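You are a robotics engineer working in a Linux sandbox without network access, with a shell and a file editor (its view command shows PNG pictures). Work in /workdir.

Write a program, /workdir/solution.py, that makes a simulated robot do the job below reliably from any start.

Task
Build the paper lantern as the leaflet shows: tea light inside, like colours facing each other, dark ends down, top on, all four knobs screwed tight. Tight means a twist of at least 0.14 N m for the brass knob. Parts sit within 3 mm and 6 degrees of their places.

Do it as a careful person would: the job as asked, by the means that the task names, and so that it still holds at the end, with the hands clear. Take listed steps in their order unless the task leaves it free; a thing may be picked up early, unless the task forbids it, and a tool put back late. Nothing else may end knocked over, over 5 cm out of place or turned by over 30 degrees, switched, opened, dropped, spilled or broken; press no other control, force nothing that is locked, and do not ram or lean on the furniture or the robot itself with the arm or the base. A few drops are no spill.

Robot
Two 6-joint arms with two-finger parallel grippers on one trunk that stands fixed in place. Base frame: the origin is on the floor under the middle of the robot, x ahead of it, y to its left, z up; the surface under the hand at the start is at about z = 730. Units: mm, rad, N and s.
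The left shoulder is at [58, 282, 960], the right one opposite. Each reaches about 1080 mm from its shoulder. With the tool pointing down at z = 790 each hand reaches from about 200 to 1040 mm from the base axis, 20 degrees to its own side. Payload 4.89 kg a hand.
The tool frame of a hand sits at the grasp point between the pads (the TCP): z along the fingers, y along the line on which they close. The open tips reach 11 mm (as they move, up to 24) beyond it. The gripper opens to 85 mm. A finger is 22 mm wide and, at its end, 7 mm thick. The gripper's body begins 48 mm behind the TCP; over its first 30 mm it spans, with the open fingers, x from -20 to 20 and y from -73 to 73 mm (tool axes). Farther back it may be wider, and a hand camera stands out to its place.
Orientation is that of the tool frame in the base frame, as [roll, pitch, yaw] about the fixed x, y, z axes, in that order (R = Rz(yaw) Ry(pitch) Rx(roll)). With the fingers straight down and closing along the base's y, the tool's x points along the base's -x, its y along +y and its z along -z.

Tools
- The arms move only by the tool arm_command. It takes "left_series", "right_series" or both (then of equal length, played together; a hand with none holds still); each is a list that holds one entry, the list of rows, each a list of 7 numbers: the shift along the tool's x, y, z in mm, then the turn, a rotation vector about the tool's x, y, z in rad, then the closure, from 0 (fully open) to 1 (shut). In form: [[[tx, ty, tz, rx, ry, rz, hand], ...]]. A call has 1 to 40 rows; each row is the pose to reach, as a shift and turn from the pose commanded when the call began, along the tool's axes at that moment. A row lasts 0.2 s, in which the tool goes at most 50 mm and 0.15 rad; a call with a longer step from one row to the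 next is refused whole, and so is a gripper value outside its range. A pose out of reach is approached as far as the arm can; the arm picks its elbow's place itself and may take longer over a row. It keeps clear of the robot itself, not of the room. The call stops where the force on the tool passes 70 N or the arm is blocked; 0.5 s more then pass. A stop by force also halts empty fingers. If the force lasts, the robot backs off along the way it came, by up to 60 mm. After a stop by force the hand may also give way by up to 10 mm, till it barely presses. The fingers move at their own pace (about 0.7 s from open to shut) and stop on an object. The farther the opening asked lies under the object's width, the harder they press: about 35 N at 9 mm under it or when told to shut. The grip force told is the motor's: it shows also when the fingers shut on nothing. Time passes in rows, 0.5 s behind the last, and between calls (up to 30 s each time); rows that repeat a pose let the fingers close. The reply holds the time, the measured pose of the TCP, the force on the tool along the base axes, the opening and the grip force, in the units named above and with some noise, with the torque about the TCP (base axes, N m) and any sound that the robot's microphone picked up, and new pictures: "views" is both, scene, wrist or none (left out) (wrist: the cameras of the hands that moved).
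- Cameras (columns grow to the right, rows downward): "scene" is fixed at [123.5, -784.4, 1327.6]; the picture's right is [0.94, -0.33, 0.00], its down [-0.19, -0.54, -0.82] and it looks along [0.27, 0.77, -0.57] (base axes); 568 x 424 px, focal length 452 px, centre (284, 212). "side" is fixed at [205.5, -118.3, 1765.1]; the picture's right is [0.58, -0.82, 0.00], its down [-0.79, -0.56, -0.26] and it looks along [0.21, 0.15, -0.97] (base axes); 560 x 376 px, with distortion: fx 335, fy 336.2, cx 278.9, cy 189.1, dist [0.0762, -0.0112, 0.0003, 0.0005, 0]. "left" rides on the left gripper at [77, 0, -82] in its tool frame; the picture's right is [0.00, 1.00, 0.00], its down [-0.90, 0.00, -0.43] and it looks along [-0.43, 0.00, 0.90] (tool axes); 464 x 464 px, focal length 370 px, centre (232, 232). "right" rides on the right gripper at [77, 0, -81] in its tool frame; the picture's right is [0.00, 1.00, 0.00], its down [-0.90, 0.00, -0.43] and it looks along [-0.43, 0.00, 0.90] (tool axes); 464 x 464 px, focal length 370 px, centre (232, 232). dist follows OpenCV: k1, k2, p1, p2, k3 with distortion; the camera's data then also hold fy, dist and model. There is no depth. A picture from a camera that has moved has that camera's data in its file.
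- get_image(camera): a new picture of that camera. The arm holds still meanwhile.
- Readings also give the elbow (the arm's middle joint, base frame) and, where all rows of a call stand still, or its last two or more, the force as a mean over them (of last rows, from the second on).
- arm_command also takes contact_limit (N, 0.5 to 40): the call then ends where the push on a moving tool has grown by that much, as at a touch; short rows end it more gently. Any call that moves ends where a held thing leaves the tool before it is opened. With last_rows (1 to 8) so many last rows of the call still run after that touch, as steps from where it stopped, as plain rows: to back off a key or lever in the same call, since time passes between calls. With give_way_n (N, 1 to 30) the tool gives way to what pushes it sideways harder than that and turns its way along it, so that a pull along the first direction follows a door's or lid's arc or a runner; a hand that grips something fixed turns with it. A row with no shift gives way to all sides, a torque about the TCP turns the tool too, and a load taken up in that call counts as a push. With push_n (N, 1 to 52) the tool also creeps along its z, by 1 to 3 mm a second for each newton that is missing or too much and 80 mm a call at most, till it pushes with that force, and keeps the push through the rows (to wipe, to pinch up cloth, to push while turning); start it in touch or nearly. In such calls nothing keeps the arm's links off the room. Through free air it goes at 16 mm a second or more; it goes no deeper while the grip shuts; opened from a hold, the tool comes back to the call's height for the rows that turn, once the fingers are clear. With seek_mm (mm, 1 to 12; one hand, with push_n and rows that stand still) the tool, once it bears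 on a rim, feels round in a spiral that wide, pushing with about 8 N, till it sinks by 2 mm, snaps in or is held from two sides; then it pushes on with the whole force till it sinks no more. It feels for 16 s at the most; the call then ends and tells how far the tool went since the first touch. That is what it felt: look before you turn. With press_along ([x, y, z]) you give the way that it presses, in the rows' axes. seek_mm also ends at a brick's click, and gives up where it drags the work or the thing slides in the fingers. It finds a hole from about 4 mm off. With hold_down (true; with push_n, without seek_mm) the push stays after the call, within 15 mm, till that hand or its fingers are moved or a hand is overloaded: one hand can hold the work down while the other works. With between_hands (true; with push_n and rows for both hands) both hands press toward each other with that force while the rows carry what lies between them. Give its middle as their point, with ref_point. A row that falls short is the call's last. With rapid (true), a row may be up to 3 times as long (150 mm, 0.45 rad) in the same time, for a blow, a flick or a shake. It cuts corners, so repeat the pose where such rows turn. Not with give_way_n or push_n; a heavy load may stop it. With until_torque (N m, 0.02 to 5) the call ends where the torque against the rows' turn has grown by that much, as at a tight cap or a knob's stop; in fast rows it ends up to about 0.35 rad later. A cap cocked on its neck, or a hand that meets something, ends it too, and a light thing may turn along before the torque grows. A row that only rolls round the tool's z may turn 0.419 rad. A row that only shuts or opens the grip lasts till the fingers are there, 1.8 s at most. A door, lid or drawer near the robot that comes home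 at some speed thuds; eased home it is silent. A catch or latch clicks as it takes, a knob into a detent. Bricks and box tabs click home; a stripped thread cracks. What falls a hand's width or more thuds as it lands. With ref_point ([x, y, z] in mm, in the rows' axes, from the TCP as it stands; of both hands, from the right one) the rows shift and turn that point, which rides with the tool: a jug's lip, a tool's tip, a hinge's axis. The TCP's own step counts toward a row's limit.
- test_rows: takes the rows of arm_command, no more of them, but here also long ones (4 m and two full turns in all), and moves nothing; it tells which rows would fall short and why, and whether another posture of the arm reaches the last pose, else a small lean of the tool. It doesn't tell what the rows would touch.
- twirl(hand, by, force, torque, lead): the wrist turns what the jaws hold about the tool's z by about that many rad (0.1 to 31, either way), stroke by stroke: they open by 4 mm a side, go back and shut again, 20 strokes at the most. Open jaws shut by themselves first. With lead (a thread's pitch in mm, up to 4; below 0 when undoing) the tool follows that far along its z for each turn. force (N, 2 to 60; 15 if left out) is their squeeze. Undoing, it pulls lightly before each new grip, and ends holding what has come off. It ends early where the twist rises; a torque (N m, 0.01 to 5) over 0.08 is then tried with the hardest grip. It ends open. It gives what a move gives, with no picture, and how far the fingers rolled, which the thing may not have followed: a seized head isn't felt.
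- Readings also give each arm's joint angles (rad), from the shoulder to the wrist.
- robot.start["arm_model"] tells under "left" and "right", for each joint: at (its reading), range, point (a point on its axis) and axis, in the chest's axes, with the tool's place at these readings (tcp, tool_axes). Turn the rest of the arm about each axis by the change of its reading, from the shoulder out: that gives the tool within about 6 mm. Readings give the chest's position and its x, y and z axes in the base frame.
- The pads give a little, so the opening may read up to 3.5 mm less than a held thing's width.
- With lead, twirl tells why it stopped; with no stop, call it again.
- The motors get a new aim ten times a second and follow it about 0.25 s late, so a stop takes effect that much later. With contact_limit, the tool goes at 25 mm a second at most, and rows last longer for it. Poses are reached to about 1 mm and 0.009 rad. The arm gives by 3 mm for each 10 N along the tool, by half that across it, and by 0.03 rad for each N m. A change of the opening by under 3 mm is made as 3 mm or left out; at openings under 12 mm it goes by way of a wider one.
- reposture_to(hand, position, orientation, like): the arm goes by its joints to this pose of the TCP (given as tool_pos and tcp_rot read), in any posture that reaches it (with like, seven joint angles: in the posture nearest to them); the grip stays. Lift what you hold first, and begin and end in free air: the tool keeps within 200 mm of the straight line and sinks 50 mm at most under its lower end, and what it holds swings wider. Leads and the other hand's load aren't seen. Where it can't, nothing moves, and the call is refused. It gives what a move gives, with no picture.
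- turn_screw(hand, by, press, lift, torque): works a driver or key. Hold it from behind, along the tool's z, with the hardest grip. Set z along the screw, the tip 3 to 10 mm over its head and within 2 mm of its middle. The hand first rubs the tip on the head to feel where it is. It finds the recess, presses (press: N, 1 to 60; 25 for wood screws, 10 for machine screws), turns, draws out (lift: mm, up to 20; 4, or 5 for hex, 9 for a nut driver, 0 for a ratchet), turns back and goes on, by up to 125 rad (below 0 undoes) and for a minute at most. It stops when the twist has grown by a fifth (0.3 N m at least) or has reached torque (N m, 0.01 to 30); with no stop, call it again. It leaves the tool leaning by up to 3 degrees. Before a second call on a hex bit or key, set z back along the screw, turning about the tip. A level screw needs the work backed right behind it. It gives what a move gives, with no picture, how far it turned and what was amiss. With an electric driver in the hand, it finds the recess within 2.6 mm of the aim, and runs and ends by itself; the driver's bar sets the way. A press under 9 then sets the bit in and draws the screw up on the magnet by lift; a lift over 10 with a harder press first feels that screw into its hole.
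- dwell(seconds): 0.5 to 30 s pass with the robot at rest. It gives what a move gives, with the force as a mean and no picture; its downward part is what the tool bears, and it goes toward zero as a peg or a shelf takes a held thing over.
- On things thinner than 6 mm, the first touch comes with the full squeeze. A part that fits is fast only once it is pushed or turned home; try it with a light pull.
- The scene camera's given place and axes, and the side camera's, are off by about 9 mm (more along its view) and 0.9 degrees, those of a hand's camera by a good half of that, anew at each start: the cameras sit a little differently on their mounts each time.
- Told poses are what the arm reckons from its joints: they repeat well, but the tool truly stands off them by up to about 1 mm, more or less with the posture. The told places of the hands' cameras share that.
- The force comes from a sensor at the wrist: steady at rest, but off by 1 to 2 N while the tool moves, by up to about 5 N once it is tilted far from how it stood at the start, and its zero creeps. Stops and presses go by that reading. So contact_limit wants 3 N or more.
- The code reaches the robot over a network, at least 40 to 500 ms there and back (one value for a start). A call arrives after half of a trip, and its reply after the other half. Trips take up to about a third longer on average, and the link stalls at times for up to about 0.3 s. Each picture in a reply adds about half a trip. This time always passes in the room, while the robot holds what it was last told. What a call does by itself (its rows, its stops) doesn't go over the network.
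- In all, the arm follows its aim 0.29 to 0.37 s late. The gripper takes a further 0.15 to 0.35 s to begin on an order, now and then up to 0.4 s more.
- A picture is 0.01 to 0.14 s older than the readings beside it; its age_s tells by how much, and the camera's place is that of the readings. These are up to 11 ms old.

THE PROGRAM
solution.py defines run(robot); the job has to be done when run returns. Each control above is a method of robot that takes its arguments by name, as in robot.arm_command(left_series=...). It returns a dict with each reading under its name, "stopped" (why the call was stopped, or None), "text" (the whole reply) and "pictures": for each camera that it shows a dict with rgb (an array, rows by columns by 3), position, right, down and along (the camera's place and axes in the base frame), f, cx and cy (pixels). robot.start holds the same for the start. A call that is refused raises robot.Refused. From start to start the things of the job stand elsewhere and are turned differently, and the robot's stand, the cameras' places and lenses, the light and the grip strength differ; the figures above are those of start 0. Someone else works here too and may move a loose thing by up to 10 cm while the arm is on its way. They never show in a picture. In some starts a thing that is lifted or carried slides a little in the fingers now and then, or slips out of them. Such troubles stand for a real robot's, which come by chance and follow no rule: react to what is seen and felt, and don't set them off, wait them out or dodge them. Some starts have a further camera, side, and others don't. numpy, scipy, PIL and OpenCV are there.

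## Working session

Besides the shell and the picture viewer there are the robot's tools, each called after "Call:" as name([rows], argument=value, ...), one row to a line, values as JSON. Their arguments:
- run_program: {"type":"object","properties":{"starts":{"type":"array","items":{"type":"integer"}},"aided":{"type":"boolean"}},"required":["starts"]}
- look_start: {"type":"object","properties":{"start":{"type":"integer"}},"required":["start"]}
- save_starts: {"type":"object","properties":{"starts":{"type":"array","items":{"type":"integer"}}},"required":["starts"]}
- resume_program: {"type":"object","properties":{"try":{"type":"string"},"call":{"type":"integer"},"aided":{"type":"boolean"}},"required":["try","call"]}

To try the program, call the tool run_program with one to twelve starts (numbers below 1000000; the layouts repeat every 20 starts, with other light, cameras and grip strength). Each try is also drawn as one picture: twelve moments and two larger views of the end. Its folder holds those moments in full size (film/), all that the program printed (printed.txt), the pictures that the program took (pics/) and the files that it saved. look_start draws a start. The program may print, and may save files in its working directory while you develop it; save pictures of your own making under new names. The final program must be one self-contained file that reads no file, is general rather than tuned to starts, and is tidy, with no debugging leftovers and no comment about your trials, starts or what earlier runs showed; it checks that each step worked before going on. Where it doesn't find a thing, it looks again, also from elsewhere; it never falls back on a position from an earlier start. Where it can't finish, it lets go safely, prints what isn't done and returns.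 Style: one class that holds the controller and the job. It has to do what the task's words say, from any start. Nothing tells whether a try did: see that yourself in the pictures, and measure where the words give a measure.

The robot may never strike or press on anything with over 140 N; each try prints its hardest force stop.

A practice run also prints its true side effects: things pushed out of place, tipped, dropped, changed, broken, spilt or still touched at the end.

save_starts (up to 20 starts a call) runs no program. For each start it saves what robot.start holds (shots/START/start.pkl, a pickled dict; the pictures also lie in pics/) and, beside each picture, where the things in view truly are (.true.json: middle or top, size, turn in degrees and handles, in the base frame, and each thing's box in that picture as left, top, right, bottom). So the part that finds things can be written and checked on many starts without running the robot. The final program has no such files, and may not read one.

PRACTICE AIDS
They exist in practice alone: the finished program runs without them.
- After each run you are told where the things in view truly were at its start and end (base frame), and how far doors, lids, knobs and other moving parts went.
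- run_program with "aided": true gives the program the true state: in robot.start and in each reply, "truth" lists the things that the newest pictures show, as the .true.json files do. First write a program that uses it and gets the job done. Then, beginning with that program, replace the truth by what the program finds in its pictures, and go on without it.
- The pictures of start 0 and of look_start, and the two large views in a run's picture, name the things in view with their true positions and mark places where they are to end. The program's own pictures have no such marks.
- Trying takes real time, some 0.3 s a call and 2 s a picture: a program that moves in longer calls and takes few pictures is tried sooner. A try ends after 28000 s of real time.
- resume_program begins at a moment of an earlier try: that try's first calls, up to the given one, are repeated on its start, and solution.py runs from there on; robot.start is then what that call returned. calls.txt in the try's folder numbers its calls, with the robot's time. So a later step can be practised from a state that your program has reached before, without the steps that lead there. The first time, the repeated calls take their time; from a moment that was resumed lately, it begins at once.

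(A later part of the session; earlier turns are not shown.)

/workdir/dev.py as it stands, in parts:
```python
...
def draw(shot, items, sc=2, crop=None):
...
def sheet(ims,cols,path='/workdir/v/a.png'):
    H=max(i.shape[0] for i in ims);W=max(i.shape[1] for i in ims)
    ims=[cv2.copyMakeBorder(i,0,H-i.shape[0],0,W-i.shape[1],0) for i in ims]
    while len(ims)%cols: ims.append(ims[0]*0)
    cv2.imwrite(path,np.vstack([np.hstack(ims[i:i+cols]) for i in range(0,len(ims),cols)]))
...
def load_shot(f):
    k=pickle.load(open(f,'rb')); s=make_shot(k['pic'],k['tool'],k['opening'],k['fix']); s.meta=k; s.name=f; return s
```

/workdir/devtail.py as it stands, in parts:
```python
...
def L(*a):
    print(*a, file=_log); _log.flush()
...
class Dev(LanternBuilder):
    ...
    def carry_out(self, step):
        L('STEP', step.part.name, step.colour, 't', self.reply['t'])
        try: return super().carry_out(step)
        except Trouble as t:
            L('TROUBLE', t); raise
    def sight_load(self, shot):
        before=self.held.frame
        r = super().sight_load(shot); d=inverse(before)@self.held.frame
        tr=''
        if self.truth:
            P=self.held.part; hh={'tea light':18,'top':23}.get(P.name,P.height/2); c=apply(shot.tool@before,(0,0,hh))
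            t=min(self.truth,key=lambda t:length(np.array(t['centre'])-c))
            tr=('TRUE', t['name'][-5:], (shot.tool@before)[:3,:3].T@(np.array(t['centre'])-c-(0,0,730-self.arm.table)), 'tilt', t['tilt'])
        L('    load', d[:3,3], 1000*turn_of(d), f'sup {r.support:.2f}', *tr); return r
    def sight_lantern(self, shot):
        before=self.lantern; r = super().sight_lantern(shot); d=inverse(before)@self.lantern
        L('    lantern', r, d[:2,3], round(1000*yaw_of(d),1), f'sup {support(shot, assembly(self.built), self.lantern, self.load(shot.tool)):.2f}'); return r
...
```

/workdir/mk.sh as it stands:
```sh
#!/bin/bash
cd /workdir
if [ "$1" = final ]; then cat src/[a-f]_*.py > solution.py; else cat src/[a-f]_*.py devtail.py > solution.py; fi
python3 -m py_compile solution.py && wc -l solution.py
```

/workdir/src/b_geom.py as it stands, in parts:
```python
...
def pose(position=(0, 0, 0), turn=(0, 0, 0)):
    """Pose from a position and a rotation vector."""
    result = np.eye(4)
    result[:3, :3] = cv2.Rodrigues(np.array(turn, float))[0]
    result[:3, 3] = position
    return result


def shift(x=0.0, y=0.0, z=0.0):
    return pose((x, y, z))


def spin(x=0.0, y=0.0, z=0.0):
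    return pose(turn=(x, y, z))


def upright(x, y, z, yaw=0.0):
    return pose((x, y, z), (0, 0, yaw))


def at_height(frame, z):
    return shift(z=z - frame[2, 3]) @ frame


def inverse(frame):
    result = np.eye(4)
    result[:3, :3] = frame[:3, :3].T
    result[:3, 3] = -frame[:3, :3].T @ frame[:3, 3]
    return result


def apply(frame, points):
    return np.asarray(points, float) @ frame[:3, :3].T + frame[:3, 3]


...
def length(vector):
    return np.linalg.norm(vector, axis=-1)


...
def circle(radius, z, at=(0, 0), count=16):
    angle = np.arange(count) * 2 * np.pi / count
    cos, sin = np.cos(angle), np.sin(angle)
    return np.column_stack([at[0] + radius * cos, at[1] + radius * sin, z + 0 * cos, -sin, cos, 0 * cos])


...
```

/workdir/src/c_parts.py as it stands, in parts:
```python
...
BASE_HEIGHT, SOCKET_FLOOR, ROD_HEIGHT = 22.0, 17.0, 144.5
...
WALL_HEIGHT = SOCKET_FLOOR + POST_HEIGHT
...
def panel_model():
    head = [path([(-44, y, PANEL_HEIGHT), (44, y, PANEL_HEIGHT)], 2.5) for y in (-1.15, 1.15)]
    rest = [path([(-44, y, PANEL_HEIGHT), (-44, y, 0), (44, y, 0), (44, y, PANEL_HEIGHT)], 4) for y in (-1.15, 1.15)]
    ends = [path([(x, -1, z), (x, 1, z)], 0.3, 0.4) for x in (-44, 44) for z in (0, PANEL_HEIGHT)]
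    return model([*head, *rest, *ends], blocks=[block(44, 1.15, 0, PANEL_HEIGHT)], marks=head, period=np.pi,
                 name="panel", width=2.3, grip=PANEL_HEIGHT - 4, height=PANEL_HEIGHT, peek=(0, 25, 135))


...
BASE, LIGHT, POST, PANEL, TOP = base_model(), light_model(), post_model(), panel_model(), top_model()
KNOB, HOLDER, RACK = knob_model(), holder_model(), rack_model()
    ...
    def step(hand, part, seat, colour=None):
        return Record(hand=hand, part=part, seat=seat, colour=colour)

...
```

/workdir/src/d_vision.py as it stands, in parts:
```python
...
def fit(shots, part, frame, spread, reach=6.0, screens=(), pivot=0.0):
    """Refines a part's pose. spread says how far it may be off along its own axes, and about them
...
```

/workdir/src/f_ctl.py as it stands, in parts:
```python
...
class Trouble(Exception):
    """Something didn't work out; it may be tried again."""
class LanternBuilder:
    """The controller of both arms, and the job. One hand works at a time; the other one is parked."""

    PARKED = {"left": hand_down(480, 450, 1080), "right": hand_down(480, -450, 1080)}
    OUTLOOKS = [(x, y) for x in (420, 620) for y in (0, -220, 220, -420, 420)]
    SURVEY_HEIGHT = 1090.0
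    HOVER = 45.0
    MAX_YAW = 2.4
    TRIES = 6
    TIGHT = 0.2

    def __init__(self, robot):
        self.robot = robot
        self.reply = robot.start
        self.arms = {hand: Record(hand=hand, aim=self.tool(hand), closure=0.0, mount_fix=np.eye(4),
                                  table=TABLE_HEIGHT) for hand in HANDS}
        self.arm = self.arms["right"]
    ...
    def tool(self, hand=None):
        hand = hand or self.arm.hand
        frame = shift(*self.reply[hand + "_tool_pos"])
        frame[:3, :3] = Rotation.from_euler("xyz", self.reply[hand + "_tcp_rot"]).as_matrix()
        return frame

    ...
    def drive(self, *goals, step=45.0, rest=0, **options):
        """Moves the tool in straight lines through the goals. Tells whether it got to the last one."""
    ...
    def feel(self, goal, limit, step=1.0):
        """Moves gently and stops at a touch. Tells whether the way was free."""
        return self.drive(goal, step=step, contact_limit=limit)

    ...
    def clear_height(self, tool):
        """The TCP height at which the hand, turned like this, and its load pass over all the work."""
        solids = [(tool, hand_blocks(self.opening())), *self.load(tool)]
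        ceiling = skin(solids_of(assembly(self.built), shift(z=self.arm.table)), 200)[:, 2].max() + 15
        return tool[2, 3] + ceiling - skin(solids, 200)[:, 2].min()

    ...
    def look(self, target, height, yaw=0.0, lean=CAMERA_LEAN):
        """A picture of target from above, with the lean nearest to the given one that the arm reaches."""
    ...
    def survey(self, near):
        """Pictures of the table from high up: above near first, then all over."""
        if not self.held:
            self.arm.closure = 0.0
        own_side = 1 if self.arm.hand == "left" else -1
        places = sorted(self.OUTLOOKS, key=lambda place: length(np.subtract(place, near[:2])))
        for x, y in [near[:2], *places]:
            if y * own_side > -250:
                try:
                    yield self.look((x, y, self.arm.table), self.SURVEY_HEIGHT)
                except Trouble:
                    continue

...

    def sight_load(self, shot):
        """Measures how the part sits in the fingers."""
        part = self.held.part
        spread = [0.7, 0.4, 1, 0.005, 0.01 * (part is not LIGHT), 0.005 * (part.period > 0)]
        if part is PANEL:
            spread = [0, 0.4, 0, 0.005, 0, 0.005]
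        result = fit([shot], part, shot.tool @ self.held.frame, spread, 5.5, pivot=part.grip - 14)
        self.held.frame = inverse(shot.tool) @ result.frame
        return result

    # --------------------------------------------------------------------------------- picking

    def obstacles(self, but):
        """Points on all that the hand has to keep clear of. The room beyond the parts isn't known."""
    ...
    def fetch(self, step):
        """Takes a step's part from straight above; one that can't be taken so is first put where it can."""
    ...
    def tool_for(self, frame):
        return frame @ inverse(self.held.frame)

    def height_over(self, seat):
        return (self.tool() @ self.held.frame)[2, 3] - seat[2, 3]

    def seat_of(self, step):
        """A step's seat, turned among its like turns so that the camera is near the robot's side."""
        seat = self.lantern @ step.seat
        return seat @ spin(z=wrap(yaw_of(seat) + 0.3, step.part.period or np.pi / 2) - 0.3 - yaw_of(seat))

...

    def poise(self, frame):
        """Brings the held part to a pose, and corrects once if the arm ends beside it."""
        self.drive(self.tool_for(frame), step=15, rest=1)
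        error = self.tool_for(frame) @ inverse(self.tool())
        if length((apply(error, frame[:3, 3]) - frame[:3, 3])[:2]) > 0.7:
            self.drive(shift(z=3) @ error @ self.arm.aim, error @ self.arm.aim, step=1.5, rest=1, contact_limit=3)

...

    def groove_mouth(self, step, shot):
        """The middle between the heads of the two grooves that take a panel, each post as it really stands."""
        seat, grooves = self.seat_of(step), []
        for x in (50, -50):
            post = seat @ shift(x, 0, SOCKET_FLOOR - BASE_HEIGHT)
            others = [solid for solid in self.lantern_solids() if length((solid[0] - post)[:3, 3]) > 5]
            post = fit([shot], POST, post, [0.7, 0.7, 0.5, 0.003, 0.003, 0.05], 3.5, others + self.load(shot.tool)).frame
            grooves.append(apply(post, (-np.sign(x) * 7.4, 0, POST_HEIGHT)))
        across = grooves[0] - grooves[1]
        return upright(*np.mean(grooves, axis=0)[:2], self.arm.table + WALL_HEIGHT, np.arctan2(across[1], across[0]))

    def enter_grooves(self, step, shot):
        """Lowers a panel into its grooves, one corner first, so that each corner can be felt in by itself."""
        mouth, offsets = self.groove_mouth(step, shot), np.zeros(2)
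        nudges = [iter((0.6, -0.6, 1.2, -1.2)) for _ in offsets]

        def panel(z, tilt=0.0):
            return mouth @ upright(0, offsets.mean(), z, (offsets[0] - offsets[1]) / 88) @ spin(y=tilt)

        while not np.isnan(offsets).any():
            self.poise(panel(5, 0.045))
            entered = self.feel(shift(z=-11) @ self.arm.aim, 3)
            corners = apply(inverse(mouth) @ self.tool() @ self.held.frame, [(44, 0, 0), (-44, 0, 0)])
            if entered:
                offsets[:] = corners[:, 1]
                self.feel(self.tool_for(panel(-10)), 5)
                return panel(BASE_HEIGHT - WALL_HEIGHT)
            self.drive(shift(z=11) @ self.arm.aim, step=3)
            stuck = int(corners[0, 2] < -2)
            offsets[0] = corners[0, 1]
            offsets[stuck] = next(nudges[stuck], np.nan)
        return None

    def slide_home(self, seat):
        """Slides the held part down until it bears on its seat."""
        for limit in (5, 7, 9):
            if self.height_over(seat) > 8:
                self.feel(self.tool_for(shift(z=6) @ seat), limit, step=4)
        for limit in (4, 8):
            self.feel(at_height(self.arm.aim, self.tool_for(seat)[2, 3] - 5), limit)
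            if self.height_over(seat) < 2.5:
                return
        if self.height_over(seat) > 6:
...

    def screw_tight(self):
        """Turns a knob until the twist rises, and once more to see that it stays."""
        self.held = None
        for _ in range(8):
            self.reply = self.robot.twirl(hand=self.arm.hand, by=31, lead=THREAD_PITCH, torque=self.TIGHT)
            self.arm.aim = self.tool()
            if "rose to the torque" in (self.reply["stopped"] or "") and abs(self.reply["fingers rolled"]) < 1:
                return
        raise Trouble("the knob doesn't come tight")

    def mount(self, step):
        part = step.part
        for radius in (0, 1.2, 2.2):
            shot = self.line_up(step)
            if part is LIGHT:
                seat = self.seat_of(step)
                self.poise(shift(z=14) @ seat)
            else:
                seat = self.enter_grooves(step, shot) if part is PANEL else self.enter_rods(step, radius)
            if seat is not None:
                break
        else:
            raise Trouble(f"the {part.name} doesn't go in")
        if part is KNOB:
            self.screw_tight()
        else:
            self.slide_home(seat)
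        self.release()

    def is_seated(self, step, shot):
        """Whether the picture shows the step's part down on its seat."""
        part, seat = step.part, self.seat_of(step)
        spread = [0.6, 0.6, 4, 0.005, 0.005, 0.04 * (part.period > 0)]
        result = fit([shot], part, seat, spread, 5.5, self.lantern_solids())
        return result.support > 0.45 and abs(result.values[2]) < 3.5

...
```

```bash
cd /workdir && cat > t1.py <<'E'
from dev import *
P={p.name:p for p in (LIGHT,POST,PANEL,TOP,KNOB)}
import re
for run in ('016_start22','016_start23','016_start27','016_start28','016_start21'):
    last=None
    for f in sorted(glob.glob(f'runs/{run}/s[0-9]*.pkl')):
        s=load_shot(f); m=s.meta
        if not m['held'] or not m['tag'].endswith('line_up'): last=None; continue
        if last: continue
        last=1
        part=P[m['held'][0]]; F=s.tool@m['held'][1]
        hh={'tea light':18,'top':23}.get(part.name,part.height/2); c=apply(F,(0,0,hh))
        t=min(m['truth'],key=lambda t:length(np.array(t['centre'])-c)); tr=F[:3,:3].T@(np.array(t['centre'])-c-(0,0,730-m['table']))
        if part is PANEL: continue
        spread = [0.7, 0.4, 2, 0.005, 0.01 * (part is not LIGHT), 0.005 * (part.period > 0)]
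        rs=[fit([s],part,F@shift(z=-dz),spread,5.5,pivot=part.grip-14) for dz in (0,3,6,9,12,15)]
        b=max(rs,key=lambda r:r.support)
        print(run[-2:],f[-7:-4],part.name[:5],'true',tr.round(1),'best',(inverse(F)@b.frame)[:3,3].round(1),' '.join(f'{(inverse(F)@r.frame)[2,3]:.1f}:{r.support:.2f}' for r in rs))
E
python3 t1.py
```

```text
22 019 tea l true [-0.1 -1.1 -0.5] best [ 0.9 -1.  -0.3] -0.3:0.65 -2.2:0.31 -5.1:0.27 -9.1:0.13 -13.6:0.44 -15.2:0.40
22 023 post true [ 1.2 -0.1 -1.3] best [ 0.8 -0.3  0.7] 0.7:0.90 -2.2:0.70 -6.7:0.63 -8.4:0.64 -11.8:0.61 -14.7:0.57
22 027 post true [-0.2  0.5 -0.8] best [-0.5 -0.2 -0.5] -0.2:0.89 -0.5:0.91 -6.7:0.58 -8.1:0.57 -12.6:0.54 -13.3:0.56
22 031 post true [ 1.6 -0.1 -2.7] best [ 0.5 -1.  -1. ] -0.6:0.79 -1.0:0.83 -5.2:0.68 -8.5:0.59 -13.3:0.53 -14.4:0.54
22 035 post true [ 0.1  0.5 -3. ] best [-0.6  0.2 -2.1] -1.7:0.82 -2.1:0.84 -4.4:0.69 -10.1:0.50 -11.0:0.53 -15.8:0.56
23 019 tea l true [ 0.7 -0.1 -0.9] best [ 1.2 -0.2 -0.6] -0.6:0.92 -2.7:0.26 -5.1:0.27 -8.5:0.12 -14.8:0.53 -15.5:0.48
23 023 post true [ 0.8 -0.7  0. ] best [ 0.2 -0.3  0.4] 0.4:0.94 -3.1:0.68 -6.2:0.68 -8.7:0.56 -11.0:0.56 -15.0:0.52
23 027 post true [ 1.  -0.4 -0.4] best [ 0.3 -0.4  0.5] 0.5:0.91 -3.1:0.64 -6.2:0.64 -10.1:0.57 -10.9:0.55 -15.3:0.52
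23 031 post true [-0.6 -0.2  0.2] best [-0.6 -0.4  0.2] 0.2:0.96 -2.7:0.67 -6.6:0.59 -8.0:0.53 -11.0:0.60 -14.1:0.52
23 035 post true [ 0.2 -0.1  0.5] best [-0.4 -0.3  0.6] 0.6:0.93 -2.8:0.66 -5.9:0.60 -9.9:0.58 -10.7:0.62 -13.8:0.56
27 019 tea l true [-0.3  0.6 -6.7] best [ 0.6  0.2 -5.9] 0.2:0.25 -5.7:0.83 -5.9:0.91 -8.5:0.32 -11.2:0.27 -15.9:0.24
28 019 tea l true [-0.4 -0.3 -0.7] best [ 1.  -0.6 -0.6] -0.6:0.97 -2.8:0.30 -5.3:0.26 -8.2:0.12 -14.3:0.47 -15.4:0.47
28 025 post true [ 0.3 -0.5 -5.1] best [-0.1 -0.3 -3.6] -2.7:0.84 -3.1:0.88 -3.6:0.91 -9.0:0.56 -11.4:0.61 -15.1:0.57
28 029 post true [-0.8  0.1 -0.8] best [-0.2  0.2  1. ] 1.0:0.82 -1.1:0.66 -7.2:0.55 -7.7:0.54 -12.2:0.55 -12.6:0.57
28 032 post true [-0.9  0.6 -0.8] best [-0.1  0.1 -0.3] 0.1:0.98 -0.3:0.98 -7.7:0.61 -7.8:0.57 -13.0:0.65 -14.1:0.67
21 019 tea l true [-0.3  0.2 -0.3] best [ 1.1 -0.5 -0.5] -0.5:0.97 -2.6:0.26 -4.6:0.27 -9.6:0.12 -14.6:0.46 -15.3:0.49
21 023 post true [-0.7  0.5 -0.4] best [-0.4 -0.2 -0. ] -0.0:0.87 -1.3:0.67 -6.2:0.55 -7.9:0.55 -10.8:0.56 -14.7:0.48
21 027 post true [ 0.   0.3 -0.8] best [ 0.2 -0.2  0.4] 0.4:0.91 -3.0:0.56 -6.0:0.56 -9.8:0.51 -10.0:0.50 -15.2:0.46
21 031 post true [-0.5 -0.2 -0.2] best [-0.2 -0.6  0.3] 0.3:0.89 -1.0:0.66 -6.2:0.52 -9.6:0.55 -9.9:0.55 -14.0:0.48
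21 035 post true [-0.3  0.1 -0.2] best [ 0.1 -0.   0.7] 0.7:0.88 -2.8:0.61 -5.9:0.60 -9.6:0.51 -9.8:0.52 -15.1:0.46
21 056 top true [ 0.6 -0.  -0.5] best [0.2 0.1 0.2] 0.2:0.83 0.2:0.84 -7.2:0.43 -7.3:0.41 -7.5:0.50 -7.7:0.51
21 060 knob true [-0.5 -1.3  0. ] best [ 0.1 -1.3  0.2] 0.2:0.71 -1.6:0.27 -4.7:0.20 -11.2:0.25 -11.8:0.26 -16.0:0.30
21 064 knob true [ 0.1  0.  -1.2] best [ 0.3 -0.3 -0.8] -0.5:0.65 -0.8:0.68 -4.6:0.07 -9.9:0.14 -12.8:0.23 -14.8:0.22
21 068 knob true [-0.5 -0.3 -0.2] best [ 0.3 -0.8 -0. ] 0.2:0.63 -0.0:0.64 -6.0:0.13 -9.2:0.23 -12.2:0.34 -15.8:0.29
21 072 knob true [ 0.1  0.6 -0.6] best [ 0.5 -0.2  0. ] 0.3:0.70 0.0:0.72 -4.9:0.11 -11.2:0.29 -11.9:0.35 -15.6:0.31
```

```bash
cd /workdir && cat > t2.py <<'E'
from dev import *
ims=[]
for f in ('runs/016_start23/s039.pkl','runs/016_start21/s039.pkl'):
    s=load_shot(f); print(s.meta['tag'])
    ims.append(draw(s,[(PANEL,s.tool@s.meta['held'][1])],sc=1))
sheet(ims,2)
E
python3 t2.py
```

```text
mount/line_up
mount/line_up
```

View /workdir/v/a.png

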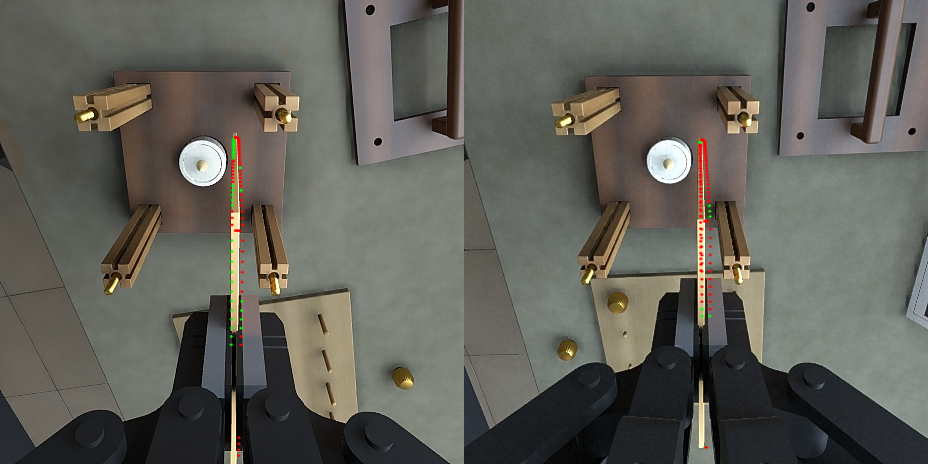

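```bash
cd /workdir && mkdir -p old3 && cp src/* old3/ && python3 - <<'E'
import re
p='src/f_ctl.py'; s=open(p).read()
def rep(a,b):
    global s
    assert s.count(a)==1,(s.count(a),a)
    s=s.replace(a,b)
rep('''    HOVER = 45.0
''','''    HOVER = 45.0
    SLIDE = 20.0
''')
rep("[:, 2].max() + 15\n","[:, 2].max() + self.SLIDE\n")
i=s.index("    def sight_load"); j=s.index("    # -----",i)
s=s[:i]+'''    def sight_load(self, shot):
        """Measures how the part sits in the fingers. How far a panel has slid doesn't show edge-on."""
        part, frame = self.held.part, shot.tool @ self.held.frame
        spread = [0.7, 0.4, 2, 0.005, 0.01 * (part is not LIGHT), 0.005 * (part.period > 0)]
        slides = np.arange(0, self.SLIDE, 2.5)
        if part is PANEL:
            spread, slides = [0, 0.4, 0, 0.005, 0, 0.005], [0]
        fits = [fit([shot], part, shift(z=-slide) @ frame, spread, 5.5, pivot=part.grip - 14) for slide in slides]
        result = max(fits, key=lambda result: result.support + 0.05 * (result is fits[0]))
        self.held.frame = inverse(shot.tool) @ result.frame
        return result

'''+s[j:]
i=s.index("    def poise"); j=s.index("    def groove_mouth")
s=s[:i]+'''    def lower(self, frame, depth, limit):
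        """Lowers the part to depth below a pose or to a touch, which comes early if it has slid in the
        fingers. Gives its height over the pose."""
        above = self.tool_for(shift(z=self.SLIDE) @ frame)
        self.drive(above, step=15, rest=1)
        error = above @ inverse(self.tool())
        if length((apply(error, frame[:3, 3]) - frame[:3, 3])[:2]) > 0.7:
            self.drive(shift(z=3) @ error @ self.arm.aim, error @ self.arm.aim, step=1.5, rest=1, contact_limit=3)
        self.feel(shift(z=-self.SLIDE - depth) @ self.arm.aim, limit)
        return self.height_over(frame)

    def enter_rods(self, step, radius):
        """Lowers a part onto the tips of its rods, feeling around within radius. Gives the seat if it went on."""
        for x, y in [(0, 0), *circle(radius, 0, count=6 * (radius > 0))[:, :2]]:
            seat = self.seat_of(step) @ shift(x, y)
            if self.lower(at_height(seat, self.arm.table + ROD_HEIGHT), 8, 5) < -3:
                return seat
            self.drive(shift(z=8) @ self.arm.aim, step=3)
        return None

'''+s[j:]
rep("angle = np.arange(count) * 2 * np.pi / count","XX") if False else None
i=s.index("    def enter_grooves"); j=s.index("    def screw_tight")
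s=s[:i]+'''    def enter_grooves(self, step, shot):
        """Lowers a panel into its grooves, one corner first, so that each corner can be felt in by itself."""
        mouth, best, lowest = self.groove_mouth(step, shot), np.zeros(2), np.inf

        def panel(offsets, z):
            return mouth @ upright(0, offsets.mean(), z, (offsets[0] - offsets[1]) / 88)

        for nudge in [np.zeros(2), *(size * corner for size in (0.6, -0.6, 1.2, -1.2) for corner in np.eye(2))]:
            height = self.lower(panel(best + nudge, 0) @ spin(y=0.045), 6, 3)
            if height < -4.5:
                offsets = apply(inverse(mouth) @ self.tool() @ self.held.frame, [(44, 0, 0), (-44, 0, 0)])[:, 1]
                self.feel(self.tool_for(panel(offsets, -10)), 5)
                return panel(offsets, BASE_HEIGHT - WALL_HEIGHT)
            if height < lowest - 2:
                best, lowest = best + nudge, height
            self.drive(shift(z=11) @ self.arm.aim, step=3)
        return None

    def slide_home(self, seat):
        """Slides the held part down until it bears on its seat."""
        for limit in (5, 7, 9):
            if self.height_over(seat) > self.SLIDE + 2:
                self.feel(self.tool_for(shift(z=self.SLIDE) @ seat), limit, step=4)
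        for limit in (4, 8):
            self.feel(at_height(self.arm.aim, self.tool_for(seat)[2, 3] - 5), limit)
            if self.height_over(seat) < 2.5:
                return
        if self.height_over(seat) > self.SLIDE:
            raise Trouble(f"the {self.held.part.name} jams above its seat")

'''+s[j:]
rep("                self.poise(shift(z=14) @ seat)\n","                self.lower(seat, 0, 4)\n")
rep('''        if not self.held:
            step.thing = self.fetch(step)
        self.mount(step)
''','''        if not self.held and step.tries and step.part is not KNOB and self.is_seated(step, self.look(apply(self.seat_of(step), (0, 0, step.part.height)), 990)):
            pass
        else:
            if not self.held:
                step.thing = self.fetch(step)
            self.mount(step)
''')
open(p,'w').write(s)
p='src/c_parts.py'; s=open(p).read()
rep("peek=(0, 25, 135)","peek=(0, 25, 145)")
open(p,'w').write(s)
p='devtail.py'; s=open(p).read()
rep('''            L('TROUBLE', t); raise''','''            L('TROUBLE', t)
            if 'slipped' in str(t):
                at=self.tool()[:3,3]; ph=_tb.extract_tb(t.__traceback__); ph='/'.join(f.name for f in ph if f.name not in ('carry_out','drive','feel'))
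                self.robot.dwell(seconds=2)
                tr={}
                for cam in ('scene','side','left','right'):
                    try:
                        for x in self.robot.get_image(camera=cam).get('truth') or []: tr[(x['name'],tuple(x['centre']))]=x
                    except Exception as e: pass
                inv=inverse(self.lantern)
                L('DROP', step.part.name, ph, 'tool', at, 'rel', apply(inv,at), 'base', self.lantern[:2,3], [(x['centre'],x['tilt'],x['yaw']) for x in tr.values() if step.part.name in x['name'] and x['name']!='post holder' and 'rack' not in x['name']])
            raise''')
open(p,'w').write(s)
E
sed -i 's/    TRIES = 6/    TRIES = 3/' src/f_ctl.py; ./mk.sh
```

```text
1329 solution.py
```

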